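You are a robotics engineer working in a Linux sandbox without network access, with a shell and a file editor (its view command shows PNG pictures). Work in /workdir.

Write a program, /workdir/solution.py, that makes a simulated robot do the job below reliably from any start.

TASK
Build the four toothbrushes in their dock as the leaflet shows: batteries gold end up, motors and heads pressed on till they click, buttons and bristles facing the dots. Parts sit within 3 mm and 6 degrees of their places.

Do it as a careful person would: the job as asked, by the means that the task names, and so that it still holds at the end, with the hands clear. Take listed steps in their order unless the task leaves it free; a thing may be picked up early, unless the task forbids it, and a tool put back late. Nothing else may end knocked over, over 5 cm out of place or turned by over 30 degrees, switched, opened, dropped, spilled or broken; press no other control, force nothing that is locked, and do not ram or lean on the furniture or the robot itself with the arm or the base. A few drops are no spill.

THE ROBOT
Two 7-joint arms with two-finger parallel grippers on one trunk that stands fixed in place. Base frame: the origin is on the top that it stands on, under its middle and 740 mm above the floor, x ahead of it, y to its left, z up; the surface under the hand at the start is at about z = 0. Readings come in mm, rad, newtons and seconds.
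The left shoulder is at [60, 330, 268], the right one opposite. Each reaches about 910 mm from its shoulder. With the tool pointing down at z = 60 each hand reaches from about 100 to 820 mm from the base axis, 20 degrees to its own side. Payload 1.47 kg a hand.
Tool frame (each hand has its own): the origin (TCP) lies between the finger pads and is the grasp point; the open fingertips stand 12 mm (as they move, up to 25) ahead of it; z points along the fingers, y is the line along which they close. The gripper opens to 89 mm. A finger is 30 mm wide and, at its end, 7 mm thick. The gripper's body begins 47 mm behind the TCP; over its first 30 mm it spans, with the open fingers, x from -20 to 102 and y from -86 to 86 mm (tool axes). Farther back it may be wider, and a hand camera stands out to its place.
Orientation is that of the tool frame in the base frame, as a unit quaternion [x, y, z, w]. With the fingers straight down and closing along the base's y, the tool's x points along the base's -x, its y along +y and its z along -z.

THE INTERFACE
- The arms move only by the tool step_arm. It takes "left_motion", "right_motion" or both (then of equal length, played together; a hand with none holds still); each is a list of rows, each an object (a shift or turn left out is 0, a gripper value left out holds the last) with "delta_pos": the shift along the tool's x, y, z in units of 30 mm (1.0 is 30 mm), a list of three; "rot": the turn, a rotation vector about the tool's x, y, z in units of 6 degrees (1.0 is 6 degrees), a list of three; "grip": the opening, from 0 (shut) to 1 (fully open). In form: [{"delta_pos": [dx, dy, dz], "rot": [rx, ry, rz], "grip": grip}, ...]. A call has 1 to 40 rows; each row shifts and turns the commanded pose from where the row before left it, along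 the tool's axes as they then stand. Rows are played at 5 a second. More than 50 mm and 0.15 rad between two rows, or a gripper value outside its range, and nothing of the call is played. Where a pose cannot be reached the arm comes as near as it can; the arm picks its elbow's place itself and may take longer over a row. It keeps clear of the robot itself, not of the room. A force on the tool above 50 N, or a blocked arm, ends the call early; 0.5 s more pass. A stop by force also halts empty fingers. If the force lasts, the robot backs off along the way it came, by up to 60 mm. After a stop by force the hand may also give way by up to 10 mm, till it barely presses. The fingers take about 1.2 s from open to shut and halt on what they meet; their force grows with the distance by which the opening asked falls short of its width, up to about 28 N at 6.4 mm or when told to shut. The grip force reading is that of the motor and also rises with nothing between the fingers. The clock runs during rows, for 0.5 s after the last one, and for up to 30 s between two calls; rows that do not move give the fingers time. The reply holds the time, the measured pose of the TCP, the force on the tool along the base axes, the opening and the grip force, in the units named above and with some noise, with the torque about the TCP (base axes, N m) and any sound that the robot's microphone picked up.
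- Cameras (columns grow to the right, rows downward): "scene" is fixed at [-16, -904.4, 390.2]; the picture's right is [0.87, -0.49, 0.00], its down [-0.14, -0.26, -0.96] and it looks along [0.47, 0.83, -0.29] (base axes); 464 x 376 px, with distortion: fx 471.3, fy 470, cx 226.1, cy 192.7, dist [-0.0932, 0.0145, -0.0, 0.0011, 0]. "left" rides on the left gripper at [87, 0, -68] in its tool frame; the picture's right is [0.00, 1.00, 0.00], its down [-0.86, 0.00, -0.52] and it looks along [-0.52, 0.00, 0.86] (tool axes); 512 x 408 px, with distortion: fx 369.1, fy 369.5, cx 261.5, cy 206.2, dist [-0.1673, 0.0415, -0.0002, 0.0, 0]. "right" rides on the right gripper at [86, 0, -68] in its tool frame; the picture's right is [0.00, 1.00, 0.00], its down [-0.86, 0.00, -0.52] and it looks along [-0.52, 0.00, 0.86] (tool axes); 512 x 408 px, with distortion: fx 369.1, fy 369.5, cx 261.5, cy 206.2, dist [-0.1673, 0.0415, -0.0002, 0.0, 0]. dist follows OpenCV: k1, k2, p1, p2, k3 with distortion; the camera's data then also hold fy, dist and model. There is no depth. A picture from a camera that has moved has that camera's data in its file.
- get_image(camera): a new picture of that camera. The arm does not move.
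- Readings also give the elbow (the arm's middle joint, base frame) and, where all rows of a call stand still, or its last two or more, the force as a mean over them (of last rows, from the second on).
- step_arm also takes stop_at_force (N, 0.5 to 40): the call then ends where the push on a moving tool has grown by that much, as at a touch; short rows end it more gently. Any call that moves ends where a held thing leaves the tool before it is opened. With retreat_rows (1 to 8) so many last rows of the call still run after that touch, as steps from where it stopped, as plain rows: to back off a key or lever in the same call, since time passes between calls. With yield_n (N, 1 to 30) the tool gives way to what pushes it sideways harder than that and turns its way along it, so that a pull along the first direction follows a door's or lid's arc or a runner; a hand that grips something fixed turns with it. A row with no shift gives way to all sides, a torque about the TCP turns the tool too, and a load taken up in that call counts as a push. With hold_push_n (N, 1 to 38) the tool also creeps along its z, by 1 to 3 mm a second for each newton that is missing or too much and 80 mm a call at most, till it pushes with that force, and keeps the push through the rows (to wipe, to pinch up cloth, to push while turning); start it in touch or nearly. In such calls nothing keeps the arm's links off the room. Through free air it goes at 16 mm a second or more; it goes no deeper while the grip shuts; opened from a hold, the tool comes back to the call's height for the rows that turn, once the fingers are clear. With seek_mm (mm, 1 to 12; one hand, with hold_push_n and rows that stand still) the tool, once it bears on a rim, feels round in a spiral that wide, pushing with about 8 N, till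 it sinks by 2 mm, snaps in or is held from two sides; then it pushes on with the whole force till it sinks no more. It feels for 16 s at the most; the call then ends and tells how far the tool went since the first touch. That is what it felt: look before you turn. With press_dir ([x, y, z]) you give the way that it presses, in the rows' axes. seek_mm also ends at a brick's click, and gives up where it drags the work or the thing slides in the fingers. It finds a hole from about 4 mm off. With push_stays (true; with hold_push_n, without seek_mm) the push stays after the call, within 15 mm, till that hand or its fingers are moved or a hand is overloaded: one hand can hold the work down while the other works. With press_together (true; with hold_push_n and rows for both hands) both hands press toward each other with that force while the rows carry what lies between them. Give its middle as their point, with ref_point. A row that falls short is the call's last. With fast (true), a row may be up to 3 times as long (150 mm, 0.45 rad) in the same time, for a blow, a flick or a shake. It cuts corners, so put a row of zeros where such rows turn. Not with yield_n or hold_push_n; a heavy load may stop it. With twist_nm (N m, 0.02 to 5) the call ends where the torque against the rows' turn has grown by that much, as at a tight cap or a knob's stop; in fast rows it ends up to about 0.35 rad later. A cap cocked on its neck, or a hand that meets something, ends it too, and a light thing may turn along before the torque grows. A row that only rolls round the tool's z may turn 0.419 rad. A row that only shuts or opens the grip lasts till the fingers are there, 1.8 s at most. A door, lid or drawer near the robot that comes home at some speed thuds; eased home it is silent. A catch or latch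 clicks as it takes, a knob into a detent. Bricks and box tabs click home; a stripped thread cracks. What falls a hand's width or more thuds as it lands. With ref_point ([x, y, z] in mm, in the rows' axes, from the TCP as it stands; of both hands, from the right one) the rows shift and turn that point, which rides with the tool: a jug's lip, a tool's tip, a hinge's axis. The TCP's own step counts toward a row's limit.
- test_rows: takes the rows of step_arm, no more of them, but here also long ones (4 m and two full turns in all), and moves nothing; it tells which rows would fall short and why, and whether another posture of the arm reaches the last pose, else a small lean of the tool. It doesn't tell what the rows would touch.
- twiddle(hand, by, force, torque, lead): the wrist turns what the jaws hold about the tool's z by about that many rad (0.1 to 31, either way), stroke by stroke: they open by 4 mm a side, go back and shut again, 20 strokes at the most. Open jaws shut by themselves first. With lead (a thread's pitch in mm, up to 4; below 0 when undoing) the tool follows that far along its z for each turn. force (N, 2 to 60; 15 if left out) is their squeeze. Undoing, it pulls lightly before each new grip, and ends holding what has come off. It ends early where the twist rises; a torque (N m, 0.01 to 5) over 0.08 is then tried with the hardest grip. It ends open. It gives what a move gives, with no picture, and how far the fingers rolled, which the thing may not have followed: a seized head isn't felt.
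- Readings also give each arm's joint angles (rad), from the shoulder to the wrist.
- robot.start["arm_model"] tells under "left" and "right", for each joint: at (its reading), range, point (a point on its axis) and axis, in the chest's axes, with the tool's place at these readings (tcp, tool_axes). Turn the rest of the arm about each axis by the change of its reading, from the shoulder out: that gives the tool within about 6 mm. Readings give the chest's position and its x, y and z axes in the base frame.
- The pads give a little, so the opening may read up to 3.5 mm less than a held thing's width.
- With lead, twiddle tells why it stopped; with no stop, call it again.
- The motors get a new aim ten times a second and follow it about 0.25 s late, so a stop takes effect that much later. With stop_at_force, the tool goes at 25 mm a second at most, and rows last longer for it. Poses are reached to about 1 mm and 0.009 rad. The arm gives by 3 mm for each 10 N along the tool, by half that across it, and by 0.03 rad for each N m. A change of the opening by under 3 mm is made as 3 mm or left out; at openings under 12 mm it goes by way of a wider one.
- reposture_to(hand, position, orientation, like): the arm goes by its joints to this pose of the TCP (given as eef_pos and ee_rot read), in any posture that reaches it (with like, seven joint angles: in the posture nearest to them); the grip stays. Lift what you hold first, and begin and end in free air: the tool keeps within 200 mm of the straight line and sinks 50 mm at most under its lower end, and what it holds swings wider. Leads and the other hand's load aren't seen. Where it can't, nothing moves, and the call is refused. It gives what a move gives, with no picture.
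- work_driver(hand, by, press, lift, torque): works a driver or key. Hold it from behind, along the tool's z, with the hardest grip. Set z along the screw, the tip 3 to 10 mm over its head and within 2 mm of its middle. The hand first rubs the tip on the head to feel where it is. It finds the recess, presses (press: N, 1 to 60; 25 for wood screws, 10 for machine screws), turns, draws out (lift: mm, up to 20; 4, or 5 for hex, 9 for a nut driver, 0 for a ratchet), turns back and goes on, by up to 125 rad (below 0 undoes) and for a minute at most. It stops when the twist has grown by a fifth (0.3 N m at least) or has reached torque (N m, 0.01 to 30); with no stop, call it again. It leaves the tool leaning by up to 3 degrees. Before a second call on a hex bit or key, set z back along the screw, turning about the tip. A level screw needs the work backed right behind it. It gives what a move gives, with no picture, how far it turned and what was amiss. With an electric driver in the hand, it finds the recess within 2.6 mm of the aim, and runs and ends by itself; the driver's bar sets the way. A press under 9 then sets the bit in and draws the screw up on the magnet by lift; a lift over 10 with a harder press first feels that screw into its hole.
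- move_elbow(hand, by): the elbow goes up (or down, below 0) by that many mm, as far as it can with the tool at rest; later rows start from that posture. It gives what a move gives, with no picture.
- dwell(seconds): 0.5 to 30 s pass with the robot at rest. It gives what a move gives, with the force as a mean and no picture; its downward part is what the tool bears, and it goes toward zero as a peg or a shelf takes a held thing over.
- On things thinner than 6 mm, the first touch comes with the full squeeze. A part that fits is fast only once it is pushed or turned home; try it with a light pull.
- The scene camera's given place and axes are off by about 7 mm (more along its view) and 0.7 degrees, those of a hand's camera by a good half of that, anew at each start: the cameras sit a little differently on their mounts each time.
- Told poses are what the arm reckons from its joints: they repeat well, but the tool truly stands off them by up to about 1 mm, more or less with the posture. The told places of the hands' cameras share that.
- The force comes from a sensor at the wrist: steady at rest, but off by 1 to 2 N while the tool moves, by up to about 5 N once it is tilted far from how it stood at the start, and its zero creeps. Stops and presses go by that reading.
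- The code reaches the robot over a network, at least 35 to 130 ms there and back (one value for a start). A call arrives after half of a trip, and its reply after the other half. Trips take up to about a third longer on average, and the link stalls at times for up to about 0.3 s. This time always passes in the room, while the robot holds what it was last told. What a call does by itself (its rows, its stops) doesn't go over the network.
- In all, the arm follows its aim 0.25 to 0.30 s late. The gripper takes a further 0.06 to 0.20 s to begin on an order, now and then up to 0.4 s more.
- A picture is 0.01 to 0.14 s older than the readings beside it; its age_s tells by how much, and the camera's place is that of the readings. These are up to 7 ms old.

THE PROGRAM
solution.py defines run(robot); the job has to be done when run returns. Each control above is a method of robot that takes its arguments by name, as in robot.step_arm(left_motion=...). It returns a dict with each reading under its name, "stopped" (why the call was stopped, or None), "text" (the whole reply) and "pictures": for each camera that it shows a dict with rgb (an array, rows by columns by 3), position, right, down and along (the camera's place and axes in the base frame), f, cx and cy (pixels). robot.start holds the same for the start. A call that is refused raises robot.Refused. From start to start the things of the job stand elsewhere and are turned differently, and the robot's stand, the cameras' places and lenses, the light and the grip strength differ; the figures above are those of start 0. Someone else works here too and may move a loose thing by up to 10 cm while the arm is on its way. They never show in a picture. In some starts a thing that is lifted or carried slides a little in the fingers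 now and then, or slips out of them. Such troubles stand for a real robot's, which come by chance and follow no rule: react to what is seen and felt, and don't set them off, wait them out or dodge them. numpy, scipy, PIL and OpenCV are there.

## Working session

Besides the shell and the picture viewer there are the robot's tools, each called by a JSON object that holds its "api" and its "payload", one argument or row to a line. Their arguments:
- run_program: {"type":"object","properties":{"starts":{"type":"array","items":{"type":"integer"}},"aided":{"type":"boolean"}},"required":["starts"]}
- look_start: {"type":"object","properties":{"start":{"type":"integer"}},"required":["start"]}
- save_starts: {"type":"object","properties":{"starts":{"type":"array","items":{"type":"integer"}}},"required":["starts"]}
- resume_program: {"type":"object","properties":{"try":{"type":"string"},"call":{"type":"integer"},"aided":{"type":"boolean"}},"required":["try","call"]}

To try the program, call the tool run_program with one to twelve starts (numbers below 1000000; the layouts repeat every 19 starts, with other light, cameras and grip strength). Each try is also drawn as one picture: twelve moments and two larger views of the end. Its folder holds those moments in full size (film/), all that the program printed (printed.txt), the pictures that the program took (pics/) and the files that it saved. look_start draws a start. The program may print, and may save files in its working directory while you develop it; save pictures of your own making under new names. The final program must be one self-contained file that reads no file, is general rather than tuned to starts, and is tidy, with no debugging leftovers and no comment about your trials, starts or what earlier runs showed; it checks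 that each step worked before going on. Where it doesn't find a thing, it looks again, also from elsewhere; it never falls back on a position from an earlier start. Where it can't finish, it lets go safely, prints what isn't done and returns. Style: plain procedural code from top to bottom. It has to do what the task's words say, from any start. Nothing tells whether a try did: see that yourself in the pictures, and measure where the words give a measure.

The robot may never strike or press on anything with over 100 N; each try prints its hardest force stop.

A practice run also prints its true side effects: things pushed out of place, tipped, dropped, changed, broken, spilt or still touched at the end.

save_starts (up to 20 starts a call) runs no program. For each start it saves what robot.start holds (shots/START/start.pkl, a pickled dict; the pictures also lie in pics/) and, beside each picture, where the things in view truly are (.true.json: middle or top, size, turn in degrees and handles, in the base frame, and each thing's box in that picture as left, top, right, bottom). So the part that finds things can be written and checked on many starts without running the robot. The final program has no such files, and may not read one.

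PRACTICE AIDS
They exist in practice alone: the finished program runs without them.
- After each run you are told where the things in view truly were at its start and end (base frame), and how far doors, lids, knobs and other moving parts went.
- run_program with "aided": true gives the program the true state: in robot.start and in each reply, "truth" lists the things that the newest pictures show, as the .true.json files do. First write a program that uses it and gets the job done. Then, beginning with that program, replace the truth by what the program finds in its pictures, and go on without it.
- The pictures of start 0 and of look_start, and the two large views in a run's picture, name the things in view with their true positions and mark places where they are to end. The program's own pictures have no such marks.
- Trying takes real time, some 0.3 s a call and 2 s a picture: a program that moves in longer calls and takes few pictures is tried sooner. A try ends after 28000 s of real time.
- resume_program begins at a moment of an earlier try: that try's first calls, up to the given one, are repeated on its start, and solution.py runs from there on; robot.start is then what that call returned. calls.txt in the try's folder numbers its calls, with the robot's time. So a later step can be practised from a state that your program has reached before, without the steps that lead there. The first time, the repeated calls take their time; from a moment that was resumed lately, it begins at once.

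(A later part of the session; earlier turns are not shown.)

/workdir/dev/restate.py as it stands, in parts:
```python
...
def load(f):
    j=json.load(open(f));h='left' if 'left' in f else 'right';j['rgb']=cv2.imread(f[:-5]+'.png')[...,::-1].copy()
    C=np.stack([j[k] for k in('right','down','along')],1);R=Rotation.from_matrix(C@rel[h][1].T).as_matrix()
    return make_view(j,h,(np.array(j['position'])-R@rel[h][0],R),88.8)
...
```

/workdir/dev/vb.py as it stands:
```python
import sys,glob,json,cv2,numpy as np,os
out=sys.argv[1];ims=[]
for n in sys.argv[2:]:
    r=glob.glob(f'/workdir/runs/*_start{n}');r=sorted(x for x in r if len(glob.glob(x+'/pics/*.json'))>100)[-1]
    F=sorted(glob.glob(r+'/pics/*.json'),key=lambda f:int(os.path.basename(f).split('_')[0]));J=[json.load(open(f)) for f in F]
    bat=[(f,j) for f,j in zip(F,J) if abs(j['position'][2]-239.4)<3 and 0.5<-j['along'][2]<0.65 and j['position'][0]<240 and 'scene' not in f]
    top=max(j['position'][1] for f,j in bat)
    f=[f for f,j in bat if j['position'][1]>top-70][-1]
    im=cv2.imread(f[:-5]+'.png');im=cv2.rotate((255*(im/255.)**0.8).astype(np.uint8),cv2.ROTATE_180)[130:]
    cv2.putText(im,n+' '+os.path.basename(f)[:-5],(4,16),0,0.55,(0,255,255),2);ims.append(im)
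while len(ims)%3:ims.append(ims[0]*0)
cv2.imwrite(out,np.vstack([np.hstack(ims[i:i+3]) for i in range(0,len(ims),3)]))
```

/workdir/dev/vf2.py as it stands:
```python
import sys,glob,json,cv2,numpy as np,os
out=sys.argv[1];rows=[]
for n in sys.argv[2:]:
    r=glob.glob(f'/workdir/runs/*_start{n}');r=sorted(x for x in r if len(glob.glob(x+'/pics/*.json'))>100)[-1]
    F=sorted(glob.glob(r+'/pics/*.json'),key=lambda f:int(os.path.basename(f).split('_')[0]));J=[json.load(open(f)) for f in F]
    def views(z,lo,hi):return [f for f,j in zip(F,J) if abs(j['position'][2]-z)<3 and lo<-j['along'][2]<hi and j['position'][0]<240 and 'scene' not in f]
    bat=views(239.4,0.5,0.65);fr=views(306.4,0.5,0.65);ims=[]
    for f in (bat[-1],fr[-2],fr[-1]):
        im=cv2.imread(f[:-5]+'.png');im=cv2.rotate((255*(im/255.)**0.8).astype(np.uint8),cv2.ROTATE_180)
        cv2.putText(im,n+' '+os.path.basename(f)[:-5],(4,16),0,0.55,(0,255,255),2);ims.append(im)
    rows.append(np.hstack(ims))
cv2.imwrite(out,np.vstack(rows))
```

View /workdir/v/e3.png

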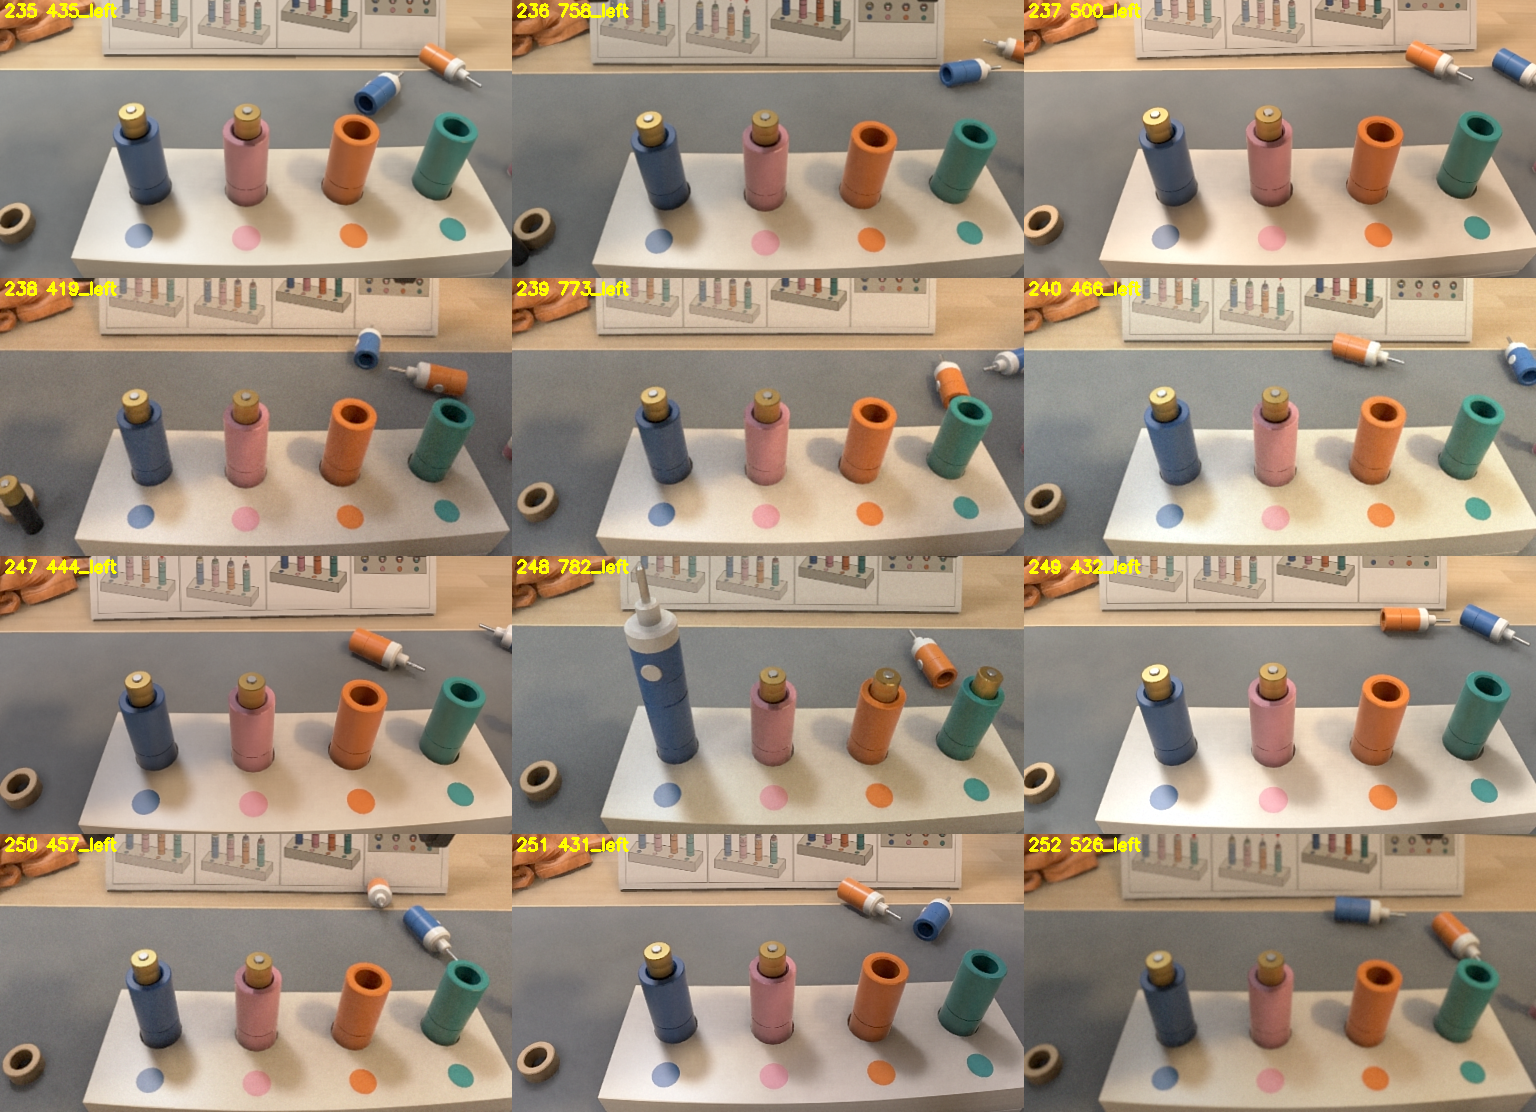

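{"api": "run_program", "payload": {
  "starts": [253,260,261,262,282,264,284]
}}

```text
start 253: the program ran to its end; ended at 2259 s after 1662 calls; force stops 0; side effects: none; picture: runs/070_start253/film.png
truly, at the start (base frame, mm): blue brush handle middle [449.0, 267.0, 51.0], turned 80.0 degrees; toothbrush battery middle [178.0, 221.0, 7.0], turned -91.0 degrees; yellow name ring middle [305.0, -325.0, 17.0], turned 123.0 degrees; pink brush handle middle [442.0, 53.0, 51.0], turned -111.0 degrees; toothbrush battery middle [292.0, 230.0, 37.0], turned -96.0 degrees; green name ring middle [322.0, -392.0, 17.0], turned -101.0 degrees; orange brush handle middle [347.0, 396.0, 51.0], turned -142.0 degrees; toothbrush battery middle [317.0, 334.0, 37.0], turned -90.0 degrees; purple name ring middle [142.0, -168.0, 5.0], turned -67.0 degrees; teal brush handle middle [516.0, 355.0, 51.0], turned 107.0 degrees; toothbrush battery middle [305.0, 367.0, 37.0], turned -24.0 degrees; red name ring middle [184.0, -106.0, 5.0], turned 44.0 degrees; blue brush motor middle [460.0, -62.0, 25.0], turned -161.0 degrees; blue brush head middle [360.0, -294.0, 50.0], turned -90.0 degrees; pink brush motor middle [407.0, -246.0, 25.0], turned 174.0 degrees; pink brush head middle [360.0, -170.0, 50.0], turned -90.0 degrees
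truly, at the end (base frame, mm): blue brush handle middle [331.0, 111.0, 59.0], turned 79.0 degrees; toothbrush battery middle [330.0, 51.0, 87.0], turned 35.0 degrees; yellow name ring middle [331.0, 110.0, 149.0], turned 125.0 degrees; pink brush handle middle [330.0, 51.0, 59.0], turned -111.0 degrees; toothbrush battery middle [330.0, -69.0, 87.0], turned -105.0 degrees; green name ring middle [330.0, 50.0, 149.0], turned -99.0 degrees; orange brush handle middle [331.0, -9.0, 59.0], turned 1.0 degrees; toothbrush battery middle [331.0, -9.0, 87.0], turned -84.0 degrees; purple name ring middle [330.0, -10.0, 149.0], turned -82.0 degrees; teal brush handle middle [331.0, -69.0, 59.0], turned 169.0 degrees; red name ring middle [330.0, -70.0, 149.0], turned 45.0 degrees; blue brush motor middle [331.0, 111.0, 135.0], turned -89.0 degrees; blue brush head middle [328.0, 111.0, 192.0], turned -91.0 degrees; pink brush motor middle [330.0, 51.0, 135.0], turned -90.0 degrees; pink brush head middle [328.0, 51.0, 192.0], turned -90.0 degrees; orange brush motor middle [331.0, -9.0, 135.0], turned -89.0 degrees
Setback: the orange handle slipped out of the fingers
Setback: the teal handle slipped out of the fingers
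All four toothbrushes are built.

start 260: the program ran to its end; ended at 2456 s after 1802 calls; force stops 0; side effects: none; picture: runs/070_start260/film.png
truly, at the start (base frame, mm): blue brush handle middle [413.0, 262.0, 51.0], turned -162.0 degrees; toothbrush battery middle [230.0, -235.0, 37.0], turned -175.0 degrees; yellow name ring middle [213.0, -443.0, 17.0], turned -10.0 degrees; pink brush handle middle [428.0, -140.0, 51.0], turned -12.0 degrees; toothbrush battery middle [317.0, 122.0, 37.0], turned -90.0 degrees; green name ring middle [318.0, -501.0, 17.0], turned 27.0 degrees; orange brush handle middle [492.0, 191.0, 51.0], turned -10.0 degrees; toothbrush battery middle [271.0, 63.0, 37.0], turned -107.0 degrees; purple name ring middle [196.0, -316.0, 5.0], turned -12.0 degrees; teal brush handle middle [365.0, 212.0, 51.0], turned 54.0 degrees; toothbrush battery middle [317.0, 246.0, 37.0], turned -90.0 degrees; red name ring middle [252.0, -342.0, 17.0], turned -2.0 degrees; blue brush motor middle [500.0, -261.0, 25.0], turned -154.0 degrees; blue brush head middle [360.0, -444.0, 50.0], turned -90.0 degrees; pink brush motor middle [425.0, -396.0, 25.0], turned -153.0 degrees; pink brush head middle [360.0, -320.0, 50.0], turned -90.0 degrees
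truly, at the end (base frame, mm): blue brush handle middle [331.0, -39.0, 59.0], turned -164.0 degrees; yellow name ring middle [330.0, -40.0, 149.0], turned -87.0 degrees; pink brush handle middle [331.0, -99.0, 59.0], turned -12.0 degrees; green name ring middle [331.0, -99.0, 149.0], turned 31.0 degrees; orange brush handle middle [331.0, -160.0, 59.0], turned -11.0 degrees; purple name ring middle [330.0, -160.0, 149.0], turned 88.0 degrees; teal brush handle middle [331.0, -219.0, 59.0], turned 53.0 degrees; red name ring middle [331.0, -219.0, 149.0], turned 1.0 degrees; blue brush motor middle [331.0, -39.0, 135.0], turned -91.0 degrees; blue brush head middle [328.0, -39.0, 192.0], turned -90.0 degrees; pink brush motor middle [331.0, -99.0, 135.0], turned -89.0 degrees; pink brush head middle [328.0, -99.0, 192.0], turned -90.0 degrees; orange brush motor middle [331.0, -160.0, 135.0], turned -88.0 degrees; orange brush head middle [328.0, -160.0, 192.0], turned -90.0 degrees; teal brush motor middle [331.0, -219.0, 135.0], turned -90.0 degrees; teal brush head middle [329.0, -219.0, 192.0], turned -90.0 degrees
Setback: the gold battery slipped out of the fingers
Setback: the gold battery is not where it was
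Setback: the purple ring does not sit in its place
All four toothbrushes are built.

start 261: the program ran to its end; ended at 2077 s after 1514 calls; force stops 0; side effects: none; picture: runs/070_start261/film.png
truly, at the start (base frame, mm): blue brush handle middle [447.0, 335.0, 51.0], turned 23.0 degrees; toothbrush battery middle [234.0, 149.0, 37.0], turned 178.0 degrees; yellow name ring middle [284.0, -361.0, 17.0], turned 83.0 degrees; pink brush handle middle [488.0, 117.0, 51.0], turned -13.0 degrees; toothbrush battery middle [317.0, 222.0, 37.0], turned -90.0 degrees; green name ring middle [324.0, -404.0, 17.0], turned 2.0 degrees; orange brush handle middle [498.0, 352.0, 51.0], turned 167.0 degrees; toothbrush battery middle [317.0, 284.0, 37.0], turned -90.0 degrees; purple name ring middle [200.0, -194.0, 10.0], turned -179.0 degrees; teal brush handle middle [386.0, 275.0, 51.0], turned -144.0 degrees; toothbrush battery middle [279.0, 143.0, 37.0], turned 39.0 degrees; red name ring middle [194.0, -123.0, 10.0], turned -106.0 degrees; blue brush motor middle [490.0, -303.0, 24.0], turned -139.0 degrees; blue brush head middle [360.0, -344.0, 50.0], turned -90.0 degrees; pink brush motor middle [418.0, -398.0, 24.0], turned 101.0 degrees; pink brush head middle [360.0, -220.0, 50.0], turned -90.0 degrees
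truly, at the end (base frame, mm): blue brush handle middle [330.0, 60.0, 59.0], turned 24.0 degrees; yellow name ring middle [330.0, 60.0, 149.0], turned 124.0 degrees; pink brush handle middle [330.0, 1.0, 59.0], turned -12.0 degrees; toothbrush battery middle [330.0, 1.0, 87.0], turned -91.0 degrees; green name ring middle [329.0, 1.0, 149.0], turned 0.0 degrees; orange brush handle middle [330.0, -59.0, 59.0], turned 168.0 degrees; toothbrush battery middle [331.0, -119.0, 87.0], turned -89.0 degrees; purple name ring middle [330.0, -60.0, 149.0], turned 161.0 degrees; teal brush handle middle [330.0, -119.0, 59.0], turned -145.0 degrees; toothbrush battery middle [330.0, -59.0, 87.0], turned 30.0 degrees; red name ring middle [330.0, -119.0, 149.0], turned -102.0 degrees; blue brush motor middle [330.0, 60.0, 135.0], turned -89.0 degrees; blue brush head middle [328.0, 60.0, 192.0], turned -89.0 degrees; pink brush motor middle [330.0, 1.0, 135.0], turned -89.0 degrees; pink brush head middle [327.0, 1.0, 192.0], turned -89.0 degrees; orange brush motor middle [330.0, -59.0, 135.0], turned -89.0 degrees
Setback: the orange motor is not where it was
All four toothbrushes are built.

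start 262: the program ran to its end; ended at 2477 s after 1806 calls; force stops 0; side effects: none; picture: runs/070_start262/film.png
truly, at the start (base frame, mm): blue brush handle middle [455.0, 315.0, 51.0], turned -139.0 degrees; yellow name ring middle [194.0, -337.0, 5.0], turned -176.0 degrees; pink brush handle middle [494.0, -24.0, 51.0], turned -18.0 degrees; toothbrush battery middle [291.0, 143.0, 37.0], turned 141.0 degrees; green name ring middle [102.0, -421.0, 5.0], turned -5.0 degrees; orange brush handle middle [426.0, 215.0, 51.0], turned -129.0 degrees; teal brush handle middle [362.0, 265.0, 51.0], turned 87.0 degrees; toothbrush battery middle [311.0, 386.0, 37.0], turned -132.0 degrees; red name ring middle [233.0, -160.0, 17.0], turned 169.0 degrees; blue brush motor middle [573.0, -232.0, 12.0], turned -155.0 degrees; blue brush head middle [360.0, -344.0, 50.0], turned -90.0 degrees; pink brush motor middle [459.0, -428.0, 25.0], turned 93.0 degrees; pink brush head middle [360.0, -220.0, 50.0], turned -90.0 degrees; orange brush motor middle [499.0, -99.0, 25.0], turned 127.0 degrees; orange brush head middle [360.0, -406.0, 50.0], turned -90.0 degrees; teal brush motor middle [427.0, -341.0, 25.0], turned -86.0 degrees
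truly, at the end (base frame, mm): blue brush handle middle [330.0, 61.0, 59.0], turned -139.0 degrees; yellow name ring middle [329.0, 61.0, 149.0], turned 78.0 degrees; pink brush handle middle [330.0, 1.0, 59.0], turned -2.0 degrees; green name ring middle [331.0, 1.0, 149.0], turned -112.0 degrees; orange brush handle middle [330.0, -59.0, 59.0], turned -130.0 degrees; purple name ring middle [330.0, -60.0, 149.0], turned -125.0 degrees; teal brush handle middle [330.0, -119.0, 59.0], turned 84.0 degrees; red name ring middle [330.0, -120.0, 149.0], turned 170.0 degrees; blue brush motor middle [330.0, 61.0, 135.0], turned -89.0 degrees; blue brush head middle [328.0, 60.0, 192.0], turned -90.0 degrees; pink brush motor middle [330.0, 1.0, 135.0], turned -89.0 degrees; pink brush head middle [328.0, 0.0, 192.0], turned -90.0 degrees; orange brush motor middle [330.0, -59.0, 135.0], turned -89.0 degrees; orange brush head middle [328.0, -60.0, 192.0], turned -90.0 degrees; teal brush motor middle [330.0, -119.0, 135.0], turned -89.0 degrees; teal brush head middle [328.0, -120.0, 192.0], turned -90.0 degrees
Setback: the pink handle slipped out of the fingers
Setback: the pink handle slipped out of the fingers
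Setback: the orange motor slipped out of the fingers
All four toothbrushes are built.

start 282: the program ran to its end; ended at 3090 s after 2185 calls; force stops 0; side effects: none; picture: runs/070_start282/film.png
truly, at the start (base frame, mm): blue brush handle middle [326.0, 177.0, 51.0], turned 64.0 degrees; toothbrush battery middle [182.0, 203.0, 25.0], turned 157.0 degrees; yellow name ring middle [197.0, -308.0, 10.0], turned -76.0 degrees; pink brush handle middle [494.0, 103.0, 51.0], turned -154.0 degrees; toothbrush battery middle [225.0, 241.0, 37.0], turned -67.0 degrees; green name ring middle [264.0, -388.0, 17.0], turned -112.0 degrees; orange brush handle middle [509.0, 411.0, 51.0], turned -175.0 degrees; toothbrush battery middle [274.0, 219.0, 37.0], turned -150.0 degrees; purple name ring middle [85.0, -139.0, 5.0], turned 114.0 degrees; teal brush handle middle [381.0, 365.0, 51.0], turned 71.0 degrees; toothbrush battery middle [317.0, 396.0, 37.0], turned -90.0 degrees; red name ring middle [245.0, -196.0, 17.0], turned -126.0 degrees; blue brush motor middle [534.0, -236.0, 12.0], turned -4.0 degrees; blue brush head middle [360.0, -294.0, 50.0], turned -90.0 degrees; pink brush motor middle [453.0, -304.0, 25.0], turned -112.0 degrees; pink brush head middle [360.0, -170.0, 50.0], turned -90.0 degrees
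truly, at the end (base frame, mm): blue brush handle middle [330.0, 111.0, 59.0], turned 65.0 degrees; yellow name ring middle [330.0, 110.0, 149.0], turned -124.0 degrees; pink brush handle middle [330.0, 51.0, 59.0], turned -150.0 degrees; green name ring middle [330.0, 51.0, 149.0], turned -103.0 degrees; orange brush handle middle [331.0, -9.0, 59.0], turned -175.0 degrees; purple name ring middle [330.0, -10.0, 149.0], turned 158.0 degrees; teal brush handle middle [331.0, -69.0, 59.0], turned 69.0 degrees; red name ring middle [330.0, -70.0, 149.0], turned -127.0 degrees; blue brush motor middle [330.0, 111.0, 135.0], turned -89.0 degrees; blue brush head middle [328.0, 111.0, 192.0], turned -89.0 degrees; pink brush motor middle [330.0, 51.0, 135.0], turned -90.0 degrees; pink brush head middle [328.0, 51.0, 192.0], turned -89.0 degrees; orange brush motor middle [331.0, -9.0, 135.0], turned -89.0 degrees; orange brush head middle [328.0, -9.0, 192.0], turned -90.0 degrees; teal brush motor middle [331.0, -69.0, 135.0], turned -90.0 degrees; teal brush head middle [328.0, -70.0, 192.0], turned -89.0 degrees
Setback: the gold battery is not where it was
Setback: the gold battery slipped out of the fingers
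Setback: the blue motor slipped out of the fingers
Setback: the blue motor slipped out of the fingers
Setback: there is no way to grip the yellow ring
Setback: the fingers missed the purple ring
Setback: the orange head slipped out of the fingers
Setback: the orange head could not be set down for a better grip
All four toothbrushes are built.

start 264: the program ran to its end; ended at 2374 s after 1720 calls; force stops 0; side effects: none; picture: runs/070_start264/film.png
truly, at the start (base frame, mm): blue brush handle middle [371.0, 229.0, 51.0], turned 141.0 degrees; toothbrush battery middle [175.0, -97.0, 7.0], turned 90.0 degrees; yellow name ring middle [250.0, -322.0, 17.0], turned 127.0 degrees; pink brush handle middle [495.0, 118.0, 51.0], turned 60.0 degrees; toothbrush battery middle [298.0, 160.0, 37.0], turned 143.0 degrees; green name ring middle [212.0, -420.0, 17.0], turned -90.0 degrees; orange brush handle middle [500.0, 227.0, 51.0], turned 141.0 degrees; toothbrush battery middle [317.0, 284.0, 37.0], turned -90.0 degrees; purple name ring middle [230.0, -279.0, 17.0], turned -172.0 degrees; teal brush handle middle [435.0, 378.0, 51.0], turned 128.0 degrees; toothbrush battery middle [245.0, 185.0, 37.0], turned 96.0 degrees; red name ring middle [249.0, -103.0, 17.0], turned 144.0 degrees; blue brush motor middle [459.0, -157.0, 24.0], turned 87.0 degrees; blue brush head middle [360.0, -344.0, 50.0], turned -90.0 degrees; pink brush motor middle [408.0, -437.0, 24.0], turned 28.0 degrees; pink brush head middle [360.0, -220.0, 50.0], turned -90.0 degrees
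truly, at the end (base frame, mm): blue brush handle middle [331.0, 61.0, 59.0], turned 144.0 degrees; yellow name ring middle [330.0, 61.0, 149.0], turned 113.0 degrees; pink brush handle middle [330.0, 1.0, 59.0], turned 59.0 degrees; green name ring middle [330.0, 1.0, 149.0], turned -29.0 degrees; orange brush handle middle [330.0, -59.0, 59.0], turned 143.0 degrees; purple name ring middle [331.0, -59.0, 149.0], turned -172.0 degrees; teal brush handle middle [330.0, -119.0, 59.0], turned 131.0 degrees; red name ring middle [330.0, -120.0, 149.0], turned 142.0 degrees; blue brush motor middle [331.0, 61.0, 135.0], turned -89.0 degrees; blue brush head middle [328.0, 60.0, 192.0], turned -89.0 degrees; pink brush motor middle [330.0, 1.0, 135.0], turned -91.0 degrees; pink brush head middle [328.0, 1.0, 192.0], turned -90.0 degrees; orange brush motor middle [330.0, -59.0, 135.0], turned -89.0 degrees; orange brush head middle [328.0, -60.0, 192.0], turned -90.0 degrees; teal brush motor middle [330.0, -119.0, 135.0], turned -89.0 degrees; teal brush head middle [328.0, -120.0, 192.0], turned -90.0 degrees
Setback: the gold battery slipped out of the fingers
Setback: there is no way to grip the gold battery
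Setback: the gold battery slipped out of the fingers
Setback: the pink motor slipped out of the fingers
Setback: the fingers missed the yellow ring
All four toothbrushes are built.

start 284: the program ran to its end; ended at 2902 s after 2059 calls; force stops 0; side effects: none; picture: runs/070_start284/film.png
truly, at the start (base frame, mm): blue brush handle middle [297.0, 353.0, 51.0], turned -24.0 degrees; toothbrush battery middle [247.0, 216.0, 37.0], turned -32.0 degrees; yellow name ring middle [259.0, -390.0, 17.0], turned -118.0 degrees; pink brush handle middle [377.0, 44.0, 51.0], turned -73.0 degrees; orange brush handle middle [388.0, 492.0, 12.0], turned 176.0 degrees; toothbrush battery middle [126.0, 257.0, 7.0], turned 88.0 degrees; purple name ring middle [258.0, -222.0, 17.0], turned -94.0 degrees; teal brush handle middle [409.0, 250.0, 51.0], turned 104.0 degrees; toothbrush battery middle [267.0, 396.0, 37.0], turned -90.0 degrees; blue brush motor middle [495.0, -213.0, 13.0], turned 15.0 degrees; blue brush head middle [310.0, -294.0, 50.0], turned -90.0 degrees; pink brush motor middle [456.0, -360.0, 24.0], turned 168.0 degrees; pink brush head middle [310.0, -170.0, 50.0], turned -90.0 degrees; orange brush motor middle [469.0, -158.0, 24.0], turned 150.0 degrees; orange brush head middle [310.0, -356.0, 50.0], turned -90.0 degrees; teal brush motor middle [357.0, -389.0, 24.0], turned 178.0 degrees
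truly, at the end (base frame, mm): blue brush handle middle [280.0, 110.0, 59.0], turned -25.0 degrees; toothbrush battery middle [281.0, -10.0, 87.0], turned -4.0 degrees; yellow name ring middle [280.0, 111.0, 149.0], turned -119.0 degrees; pink brush handle middle [281.0, 51.0, 59.0], turned -74.0 degrees; green name ring middle [280.0, 50.0, 149.0], turned -112.0 degrees; orange brush handle middle [281.0, -9.0, 59.0], turned 79.0 degrees; toothbrush battery middle [281.0, 51.0, 87.0], turned -96.0 degrees; purple name ring middle [280.0, -10.0, 149.0], turned -91.0 degrees; teal brush handle middle [281.0, -69.0, 59.0], turned 102.0 degrees; toothbrush battery middle [280.0, 110.0, 87.0], turned -90.0 degrees; red name ring middle [280.0, -70.0, 149.0], turned -88.0 degrees; blue brush motor middle [280.0, 110.0, 135.0], turned -89.0 degrees; blue brush head middle [277.0, 110.0, 192.0], turned -89.0 degrees; pink brush motor middle [281.0, 51.0, 135.0], turned -89.0 degrees; pink brush head middle [278.0, 50.0, 192.0], turned -89.0 degrees; orange brush motor middle [281.0, -9.0, 135.0], turned -90.0 degrees
Setback: the gold battery slipped out of the fingers
Setback: the gold battery does not sit in its place
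Setback: there is no way to grip the green ring
Setback: the fingers missed the green ring
Setback: there is no way to grip the green ring
All four toothbrushes are built.
```

```bash
cd /workdir; cmp solution.py final_068.py && echo same; python3 dev/vf2.py v/e1.png 253 260 261 262; python3 dev/vf2.py v/e2.png 282 264 284
python3 dev/vb.py v/e3.png 253 260 261 262 282 264 284
python3 - <<'E'
import glob,json,os,cv2,numpy as np
r='runs/069_start248'
F=sorted(glob.glob(r+'/pics/*.json'),key=lambda f:int(os.path.basename(f).split('_')[0]));J=[json.load(open(f)) for f in F]
bat=[f for f,j in zip(F,J) if abs(j['position'][2]-239.4)<3 and 0.5<-j['along'][2]<0.65 and j['position'][0]<240 and 'scene' not in f]
print(bat)
im=cv2.imread(bat[1][:-5]+'.png');im=cv2.rotate((255*(im/255.)**0.8).astype(np.uint8),cv2.ROTATE_180)[130:]
cv2.putText(im,'248 '+os.path.basename(bat[1])[:-5],(4,16),0,0.55,(0,255,255),2)
M=cv2.imread('v/e3.png');M[-im.shape[0]:,512:1024]=im;cv2.imwrite('v/e3.png',M)
E
cat runs/06[89]_*/printed.txt runs/070_*/printed.txt | sed -E 's/the (blue|pink|orange|teal|gold|yellow|green|purple|red) (handle|battery|motor|ring|head)/X/' | sort | uniq -c | sort -rn; grep -l slipped runs/06[89]_*/printed.txt runs/070_*/printed.txt | wc -l; for d in runs/06[89]_* runs/070_*; do cmp -s $d/solution.py solution.py || echo differs $d; done
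```

```text
same
['runs/069_start248/pics/402_left.json', 'runs/069_start248/pics/454_left.json', 'runs/069_start248/pics/506_left.json', 'runs/069_start248/pics/553_left.json', 'runs/069_start248/pics/782_left.json']
     22 Setback: X slipped out of the fingers
     19 All four toothbrushes are built.
      7 Setback: X is not where it was
      5 Setback: there is no way to grip X
      5 Setback: the fingers missed X
      3 Setback: X does not sit in its place
      2 Setback: X cannot be brought to its place
      1 Setback: X could not be set down for a better grip
10
```

View /workdir/v/e1.png

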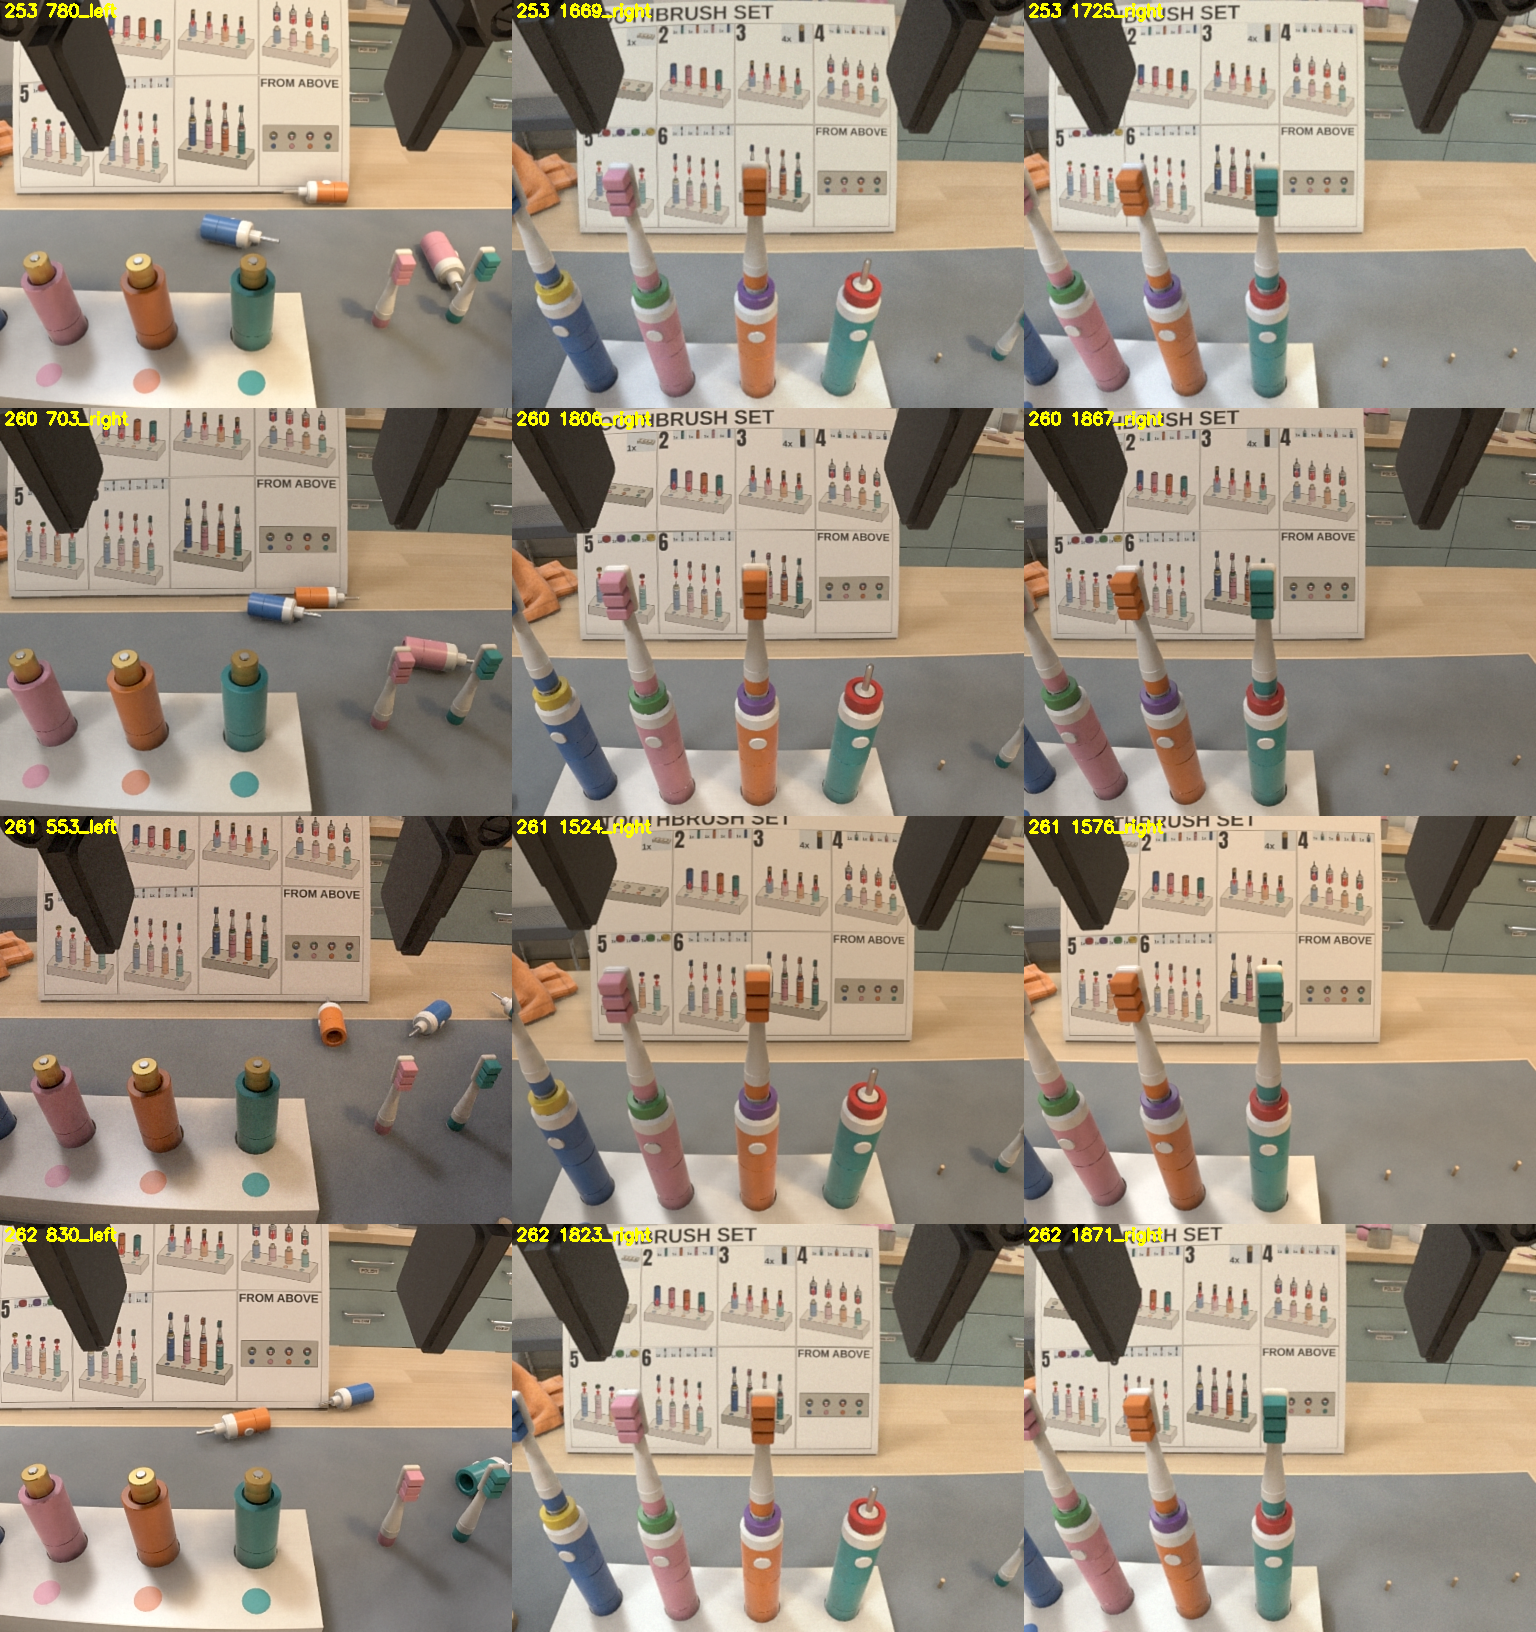

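View /workdir/v/e2.png

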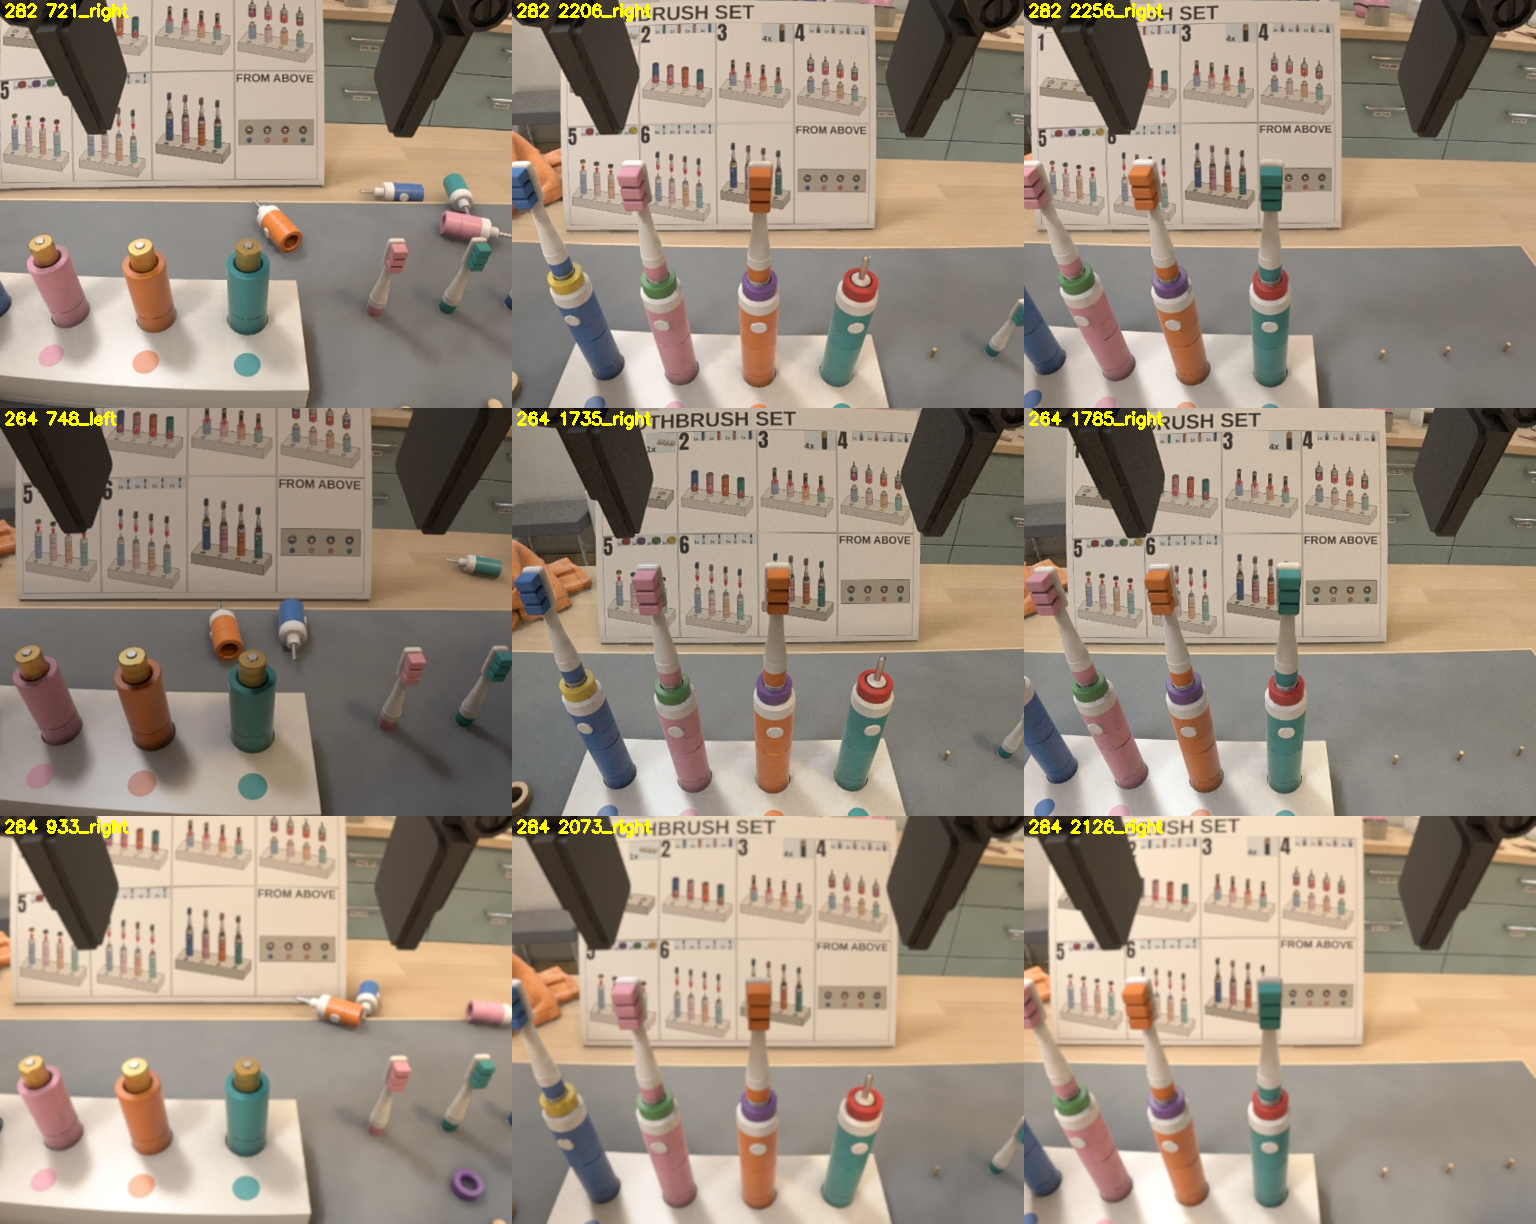

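View /workdir/v/e3.png

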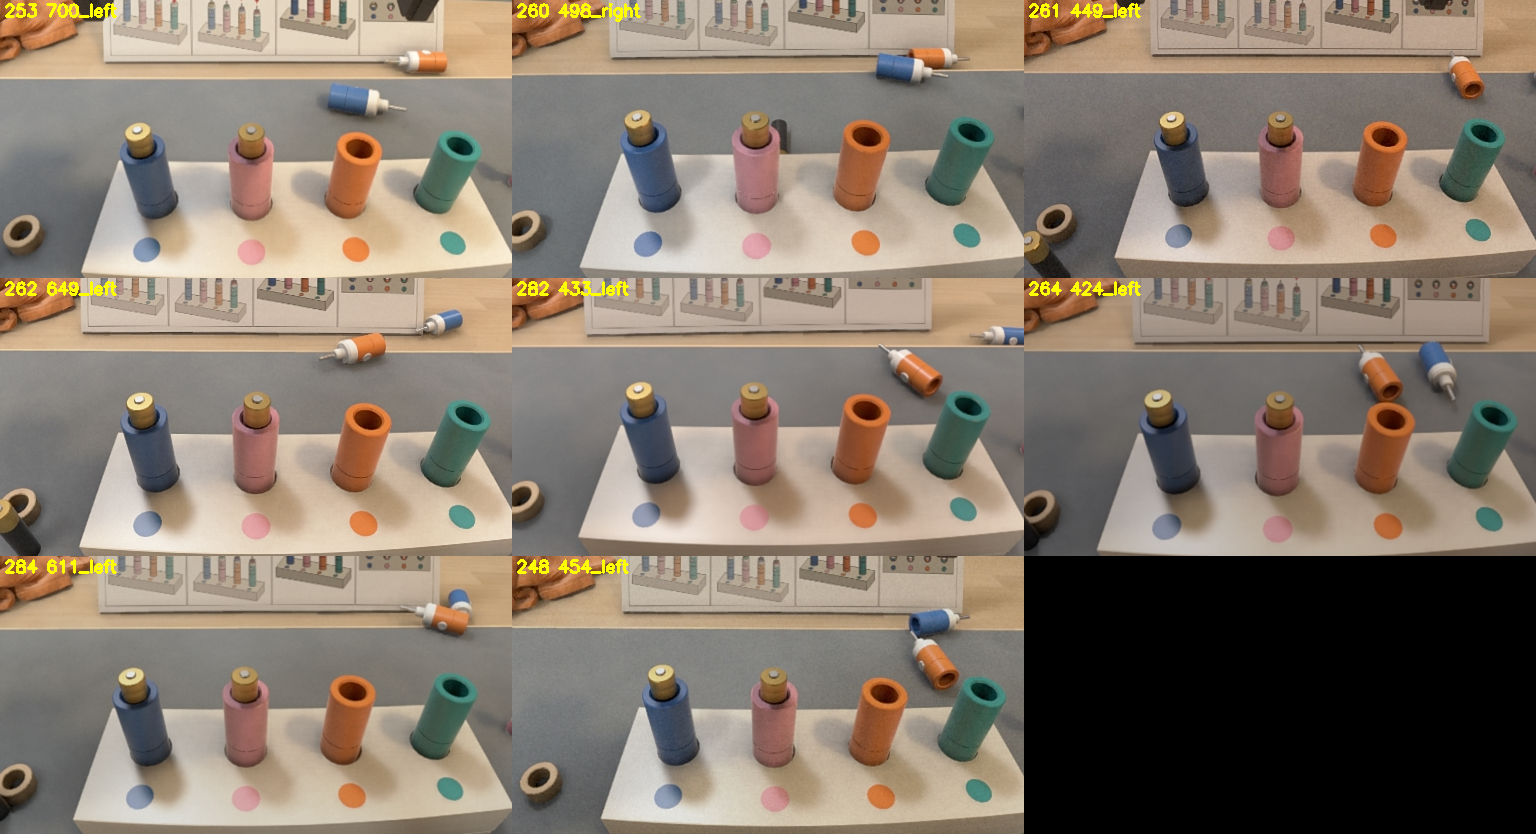

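View /workdir/runs/070_start284/film.png

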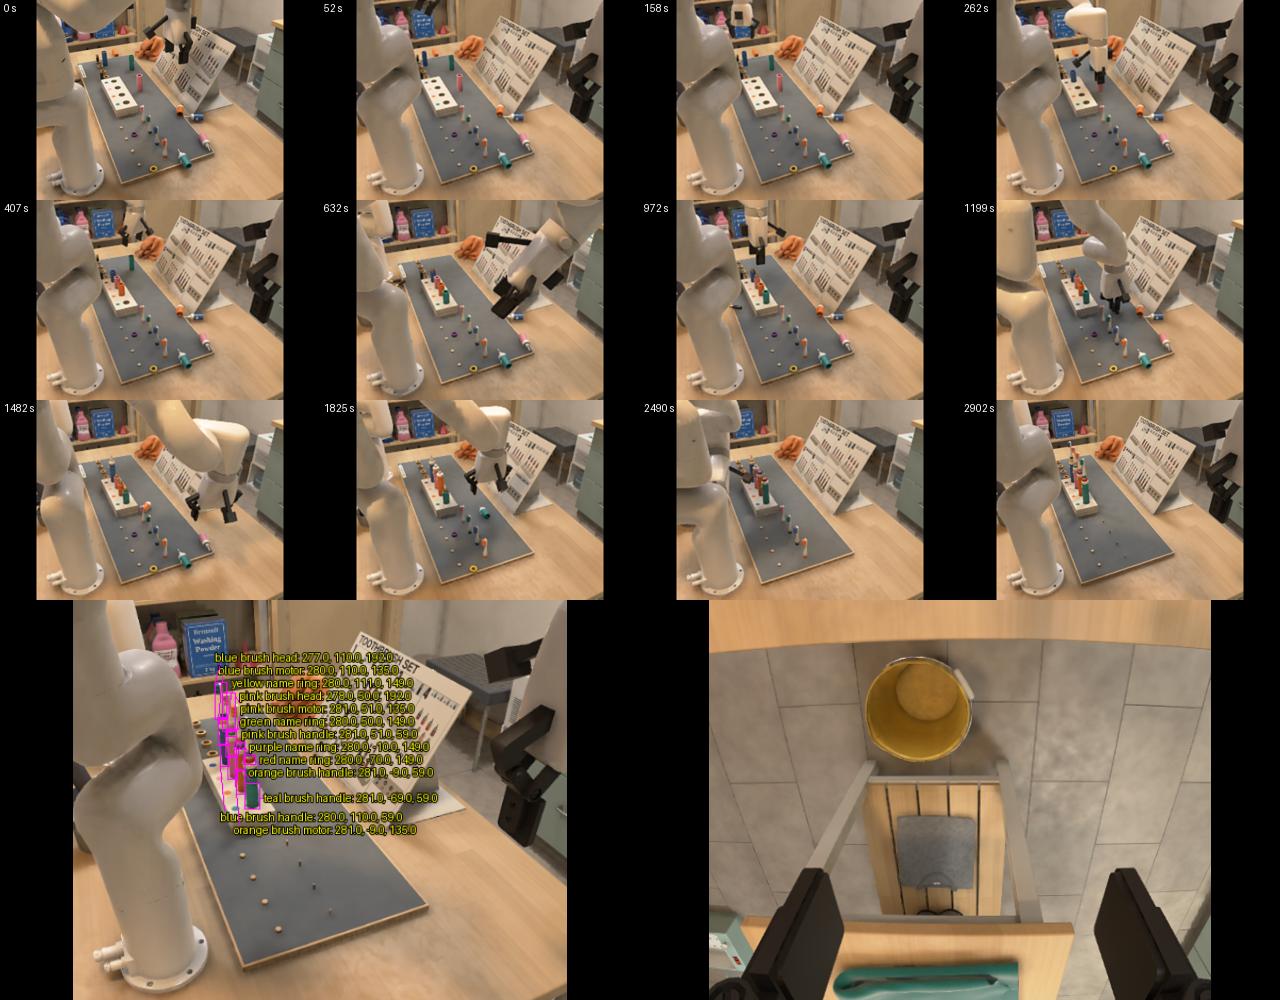

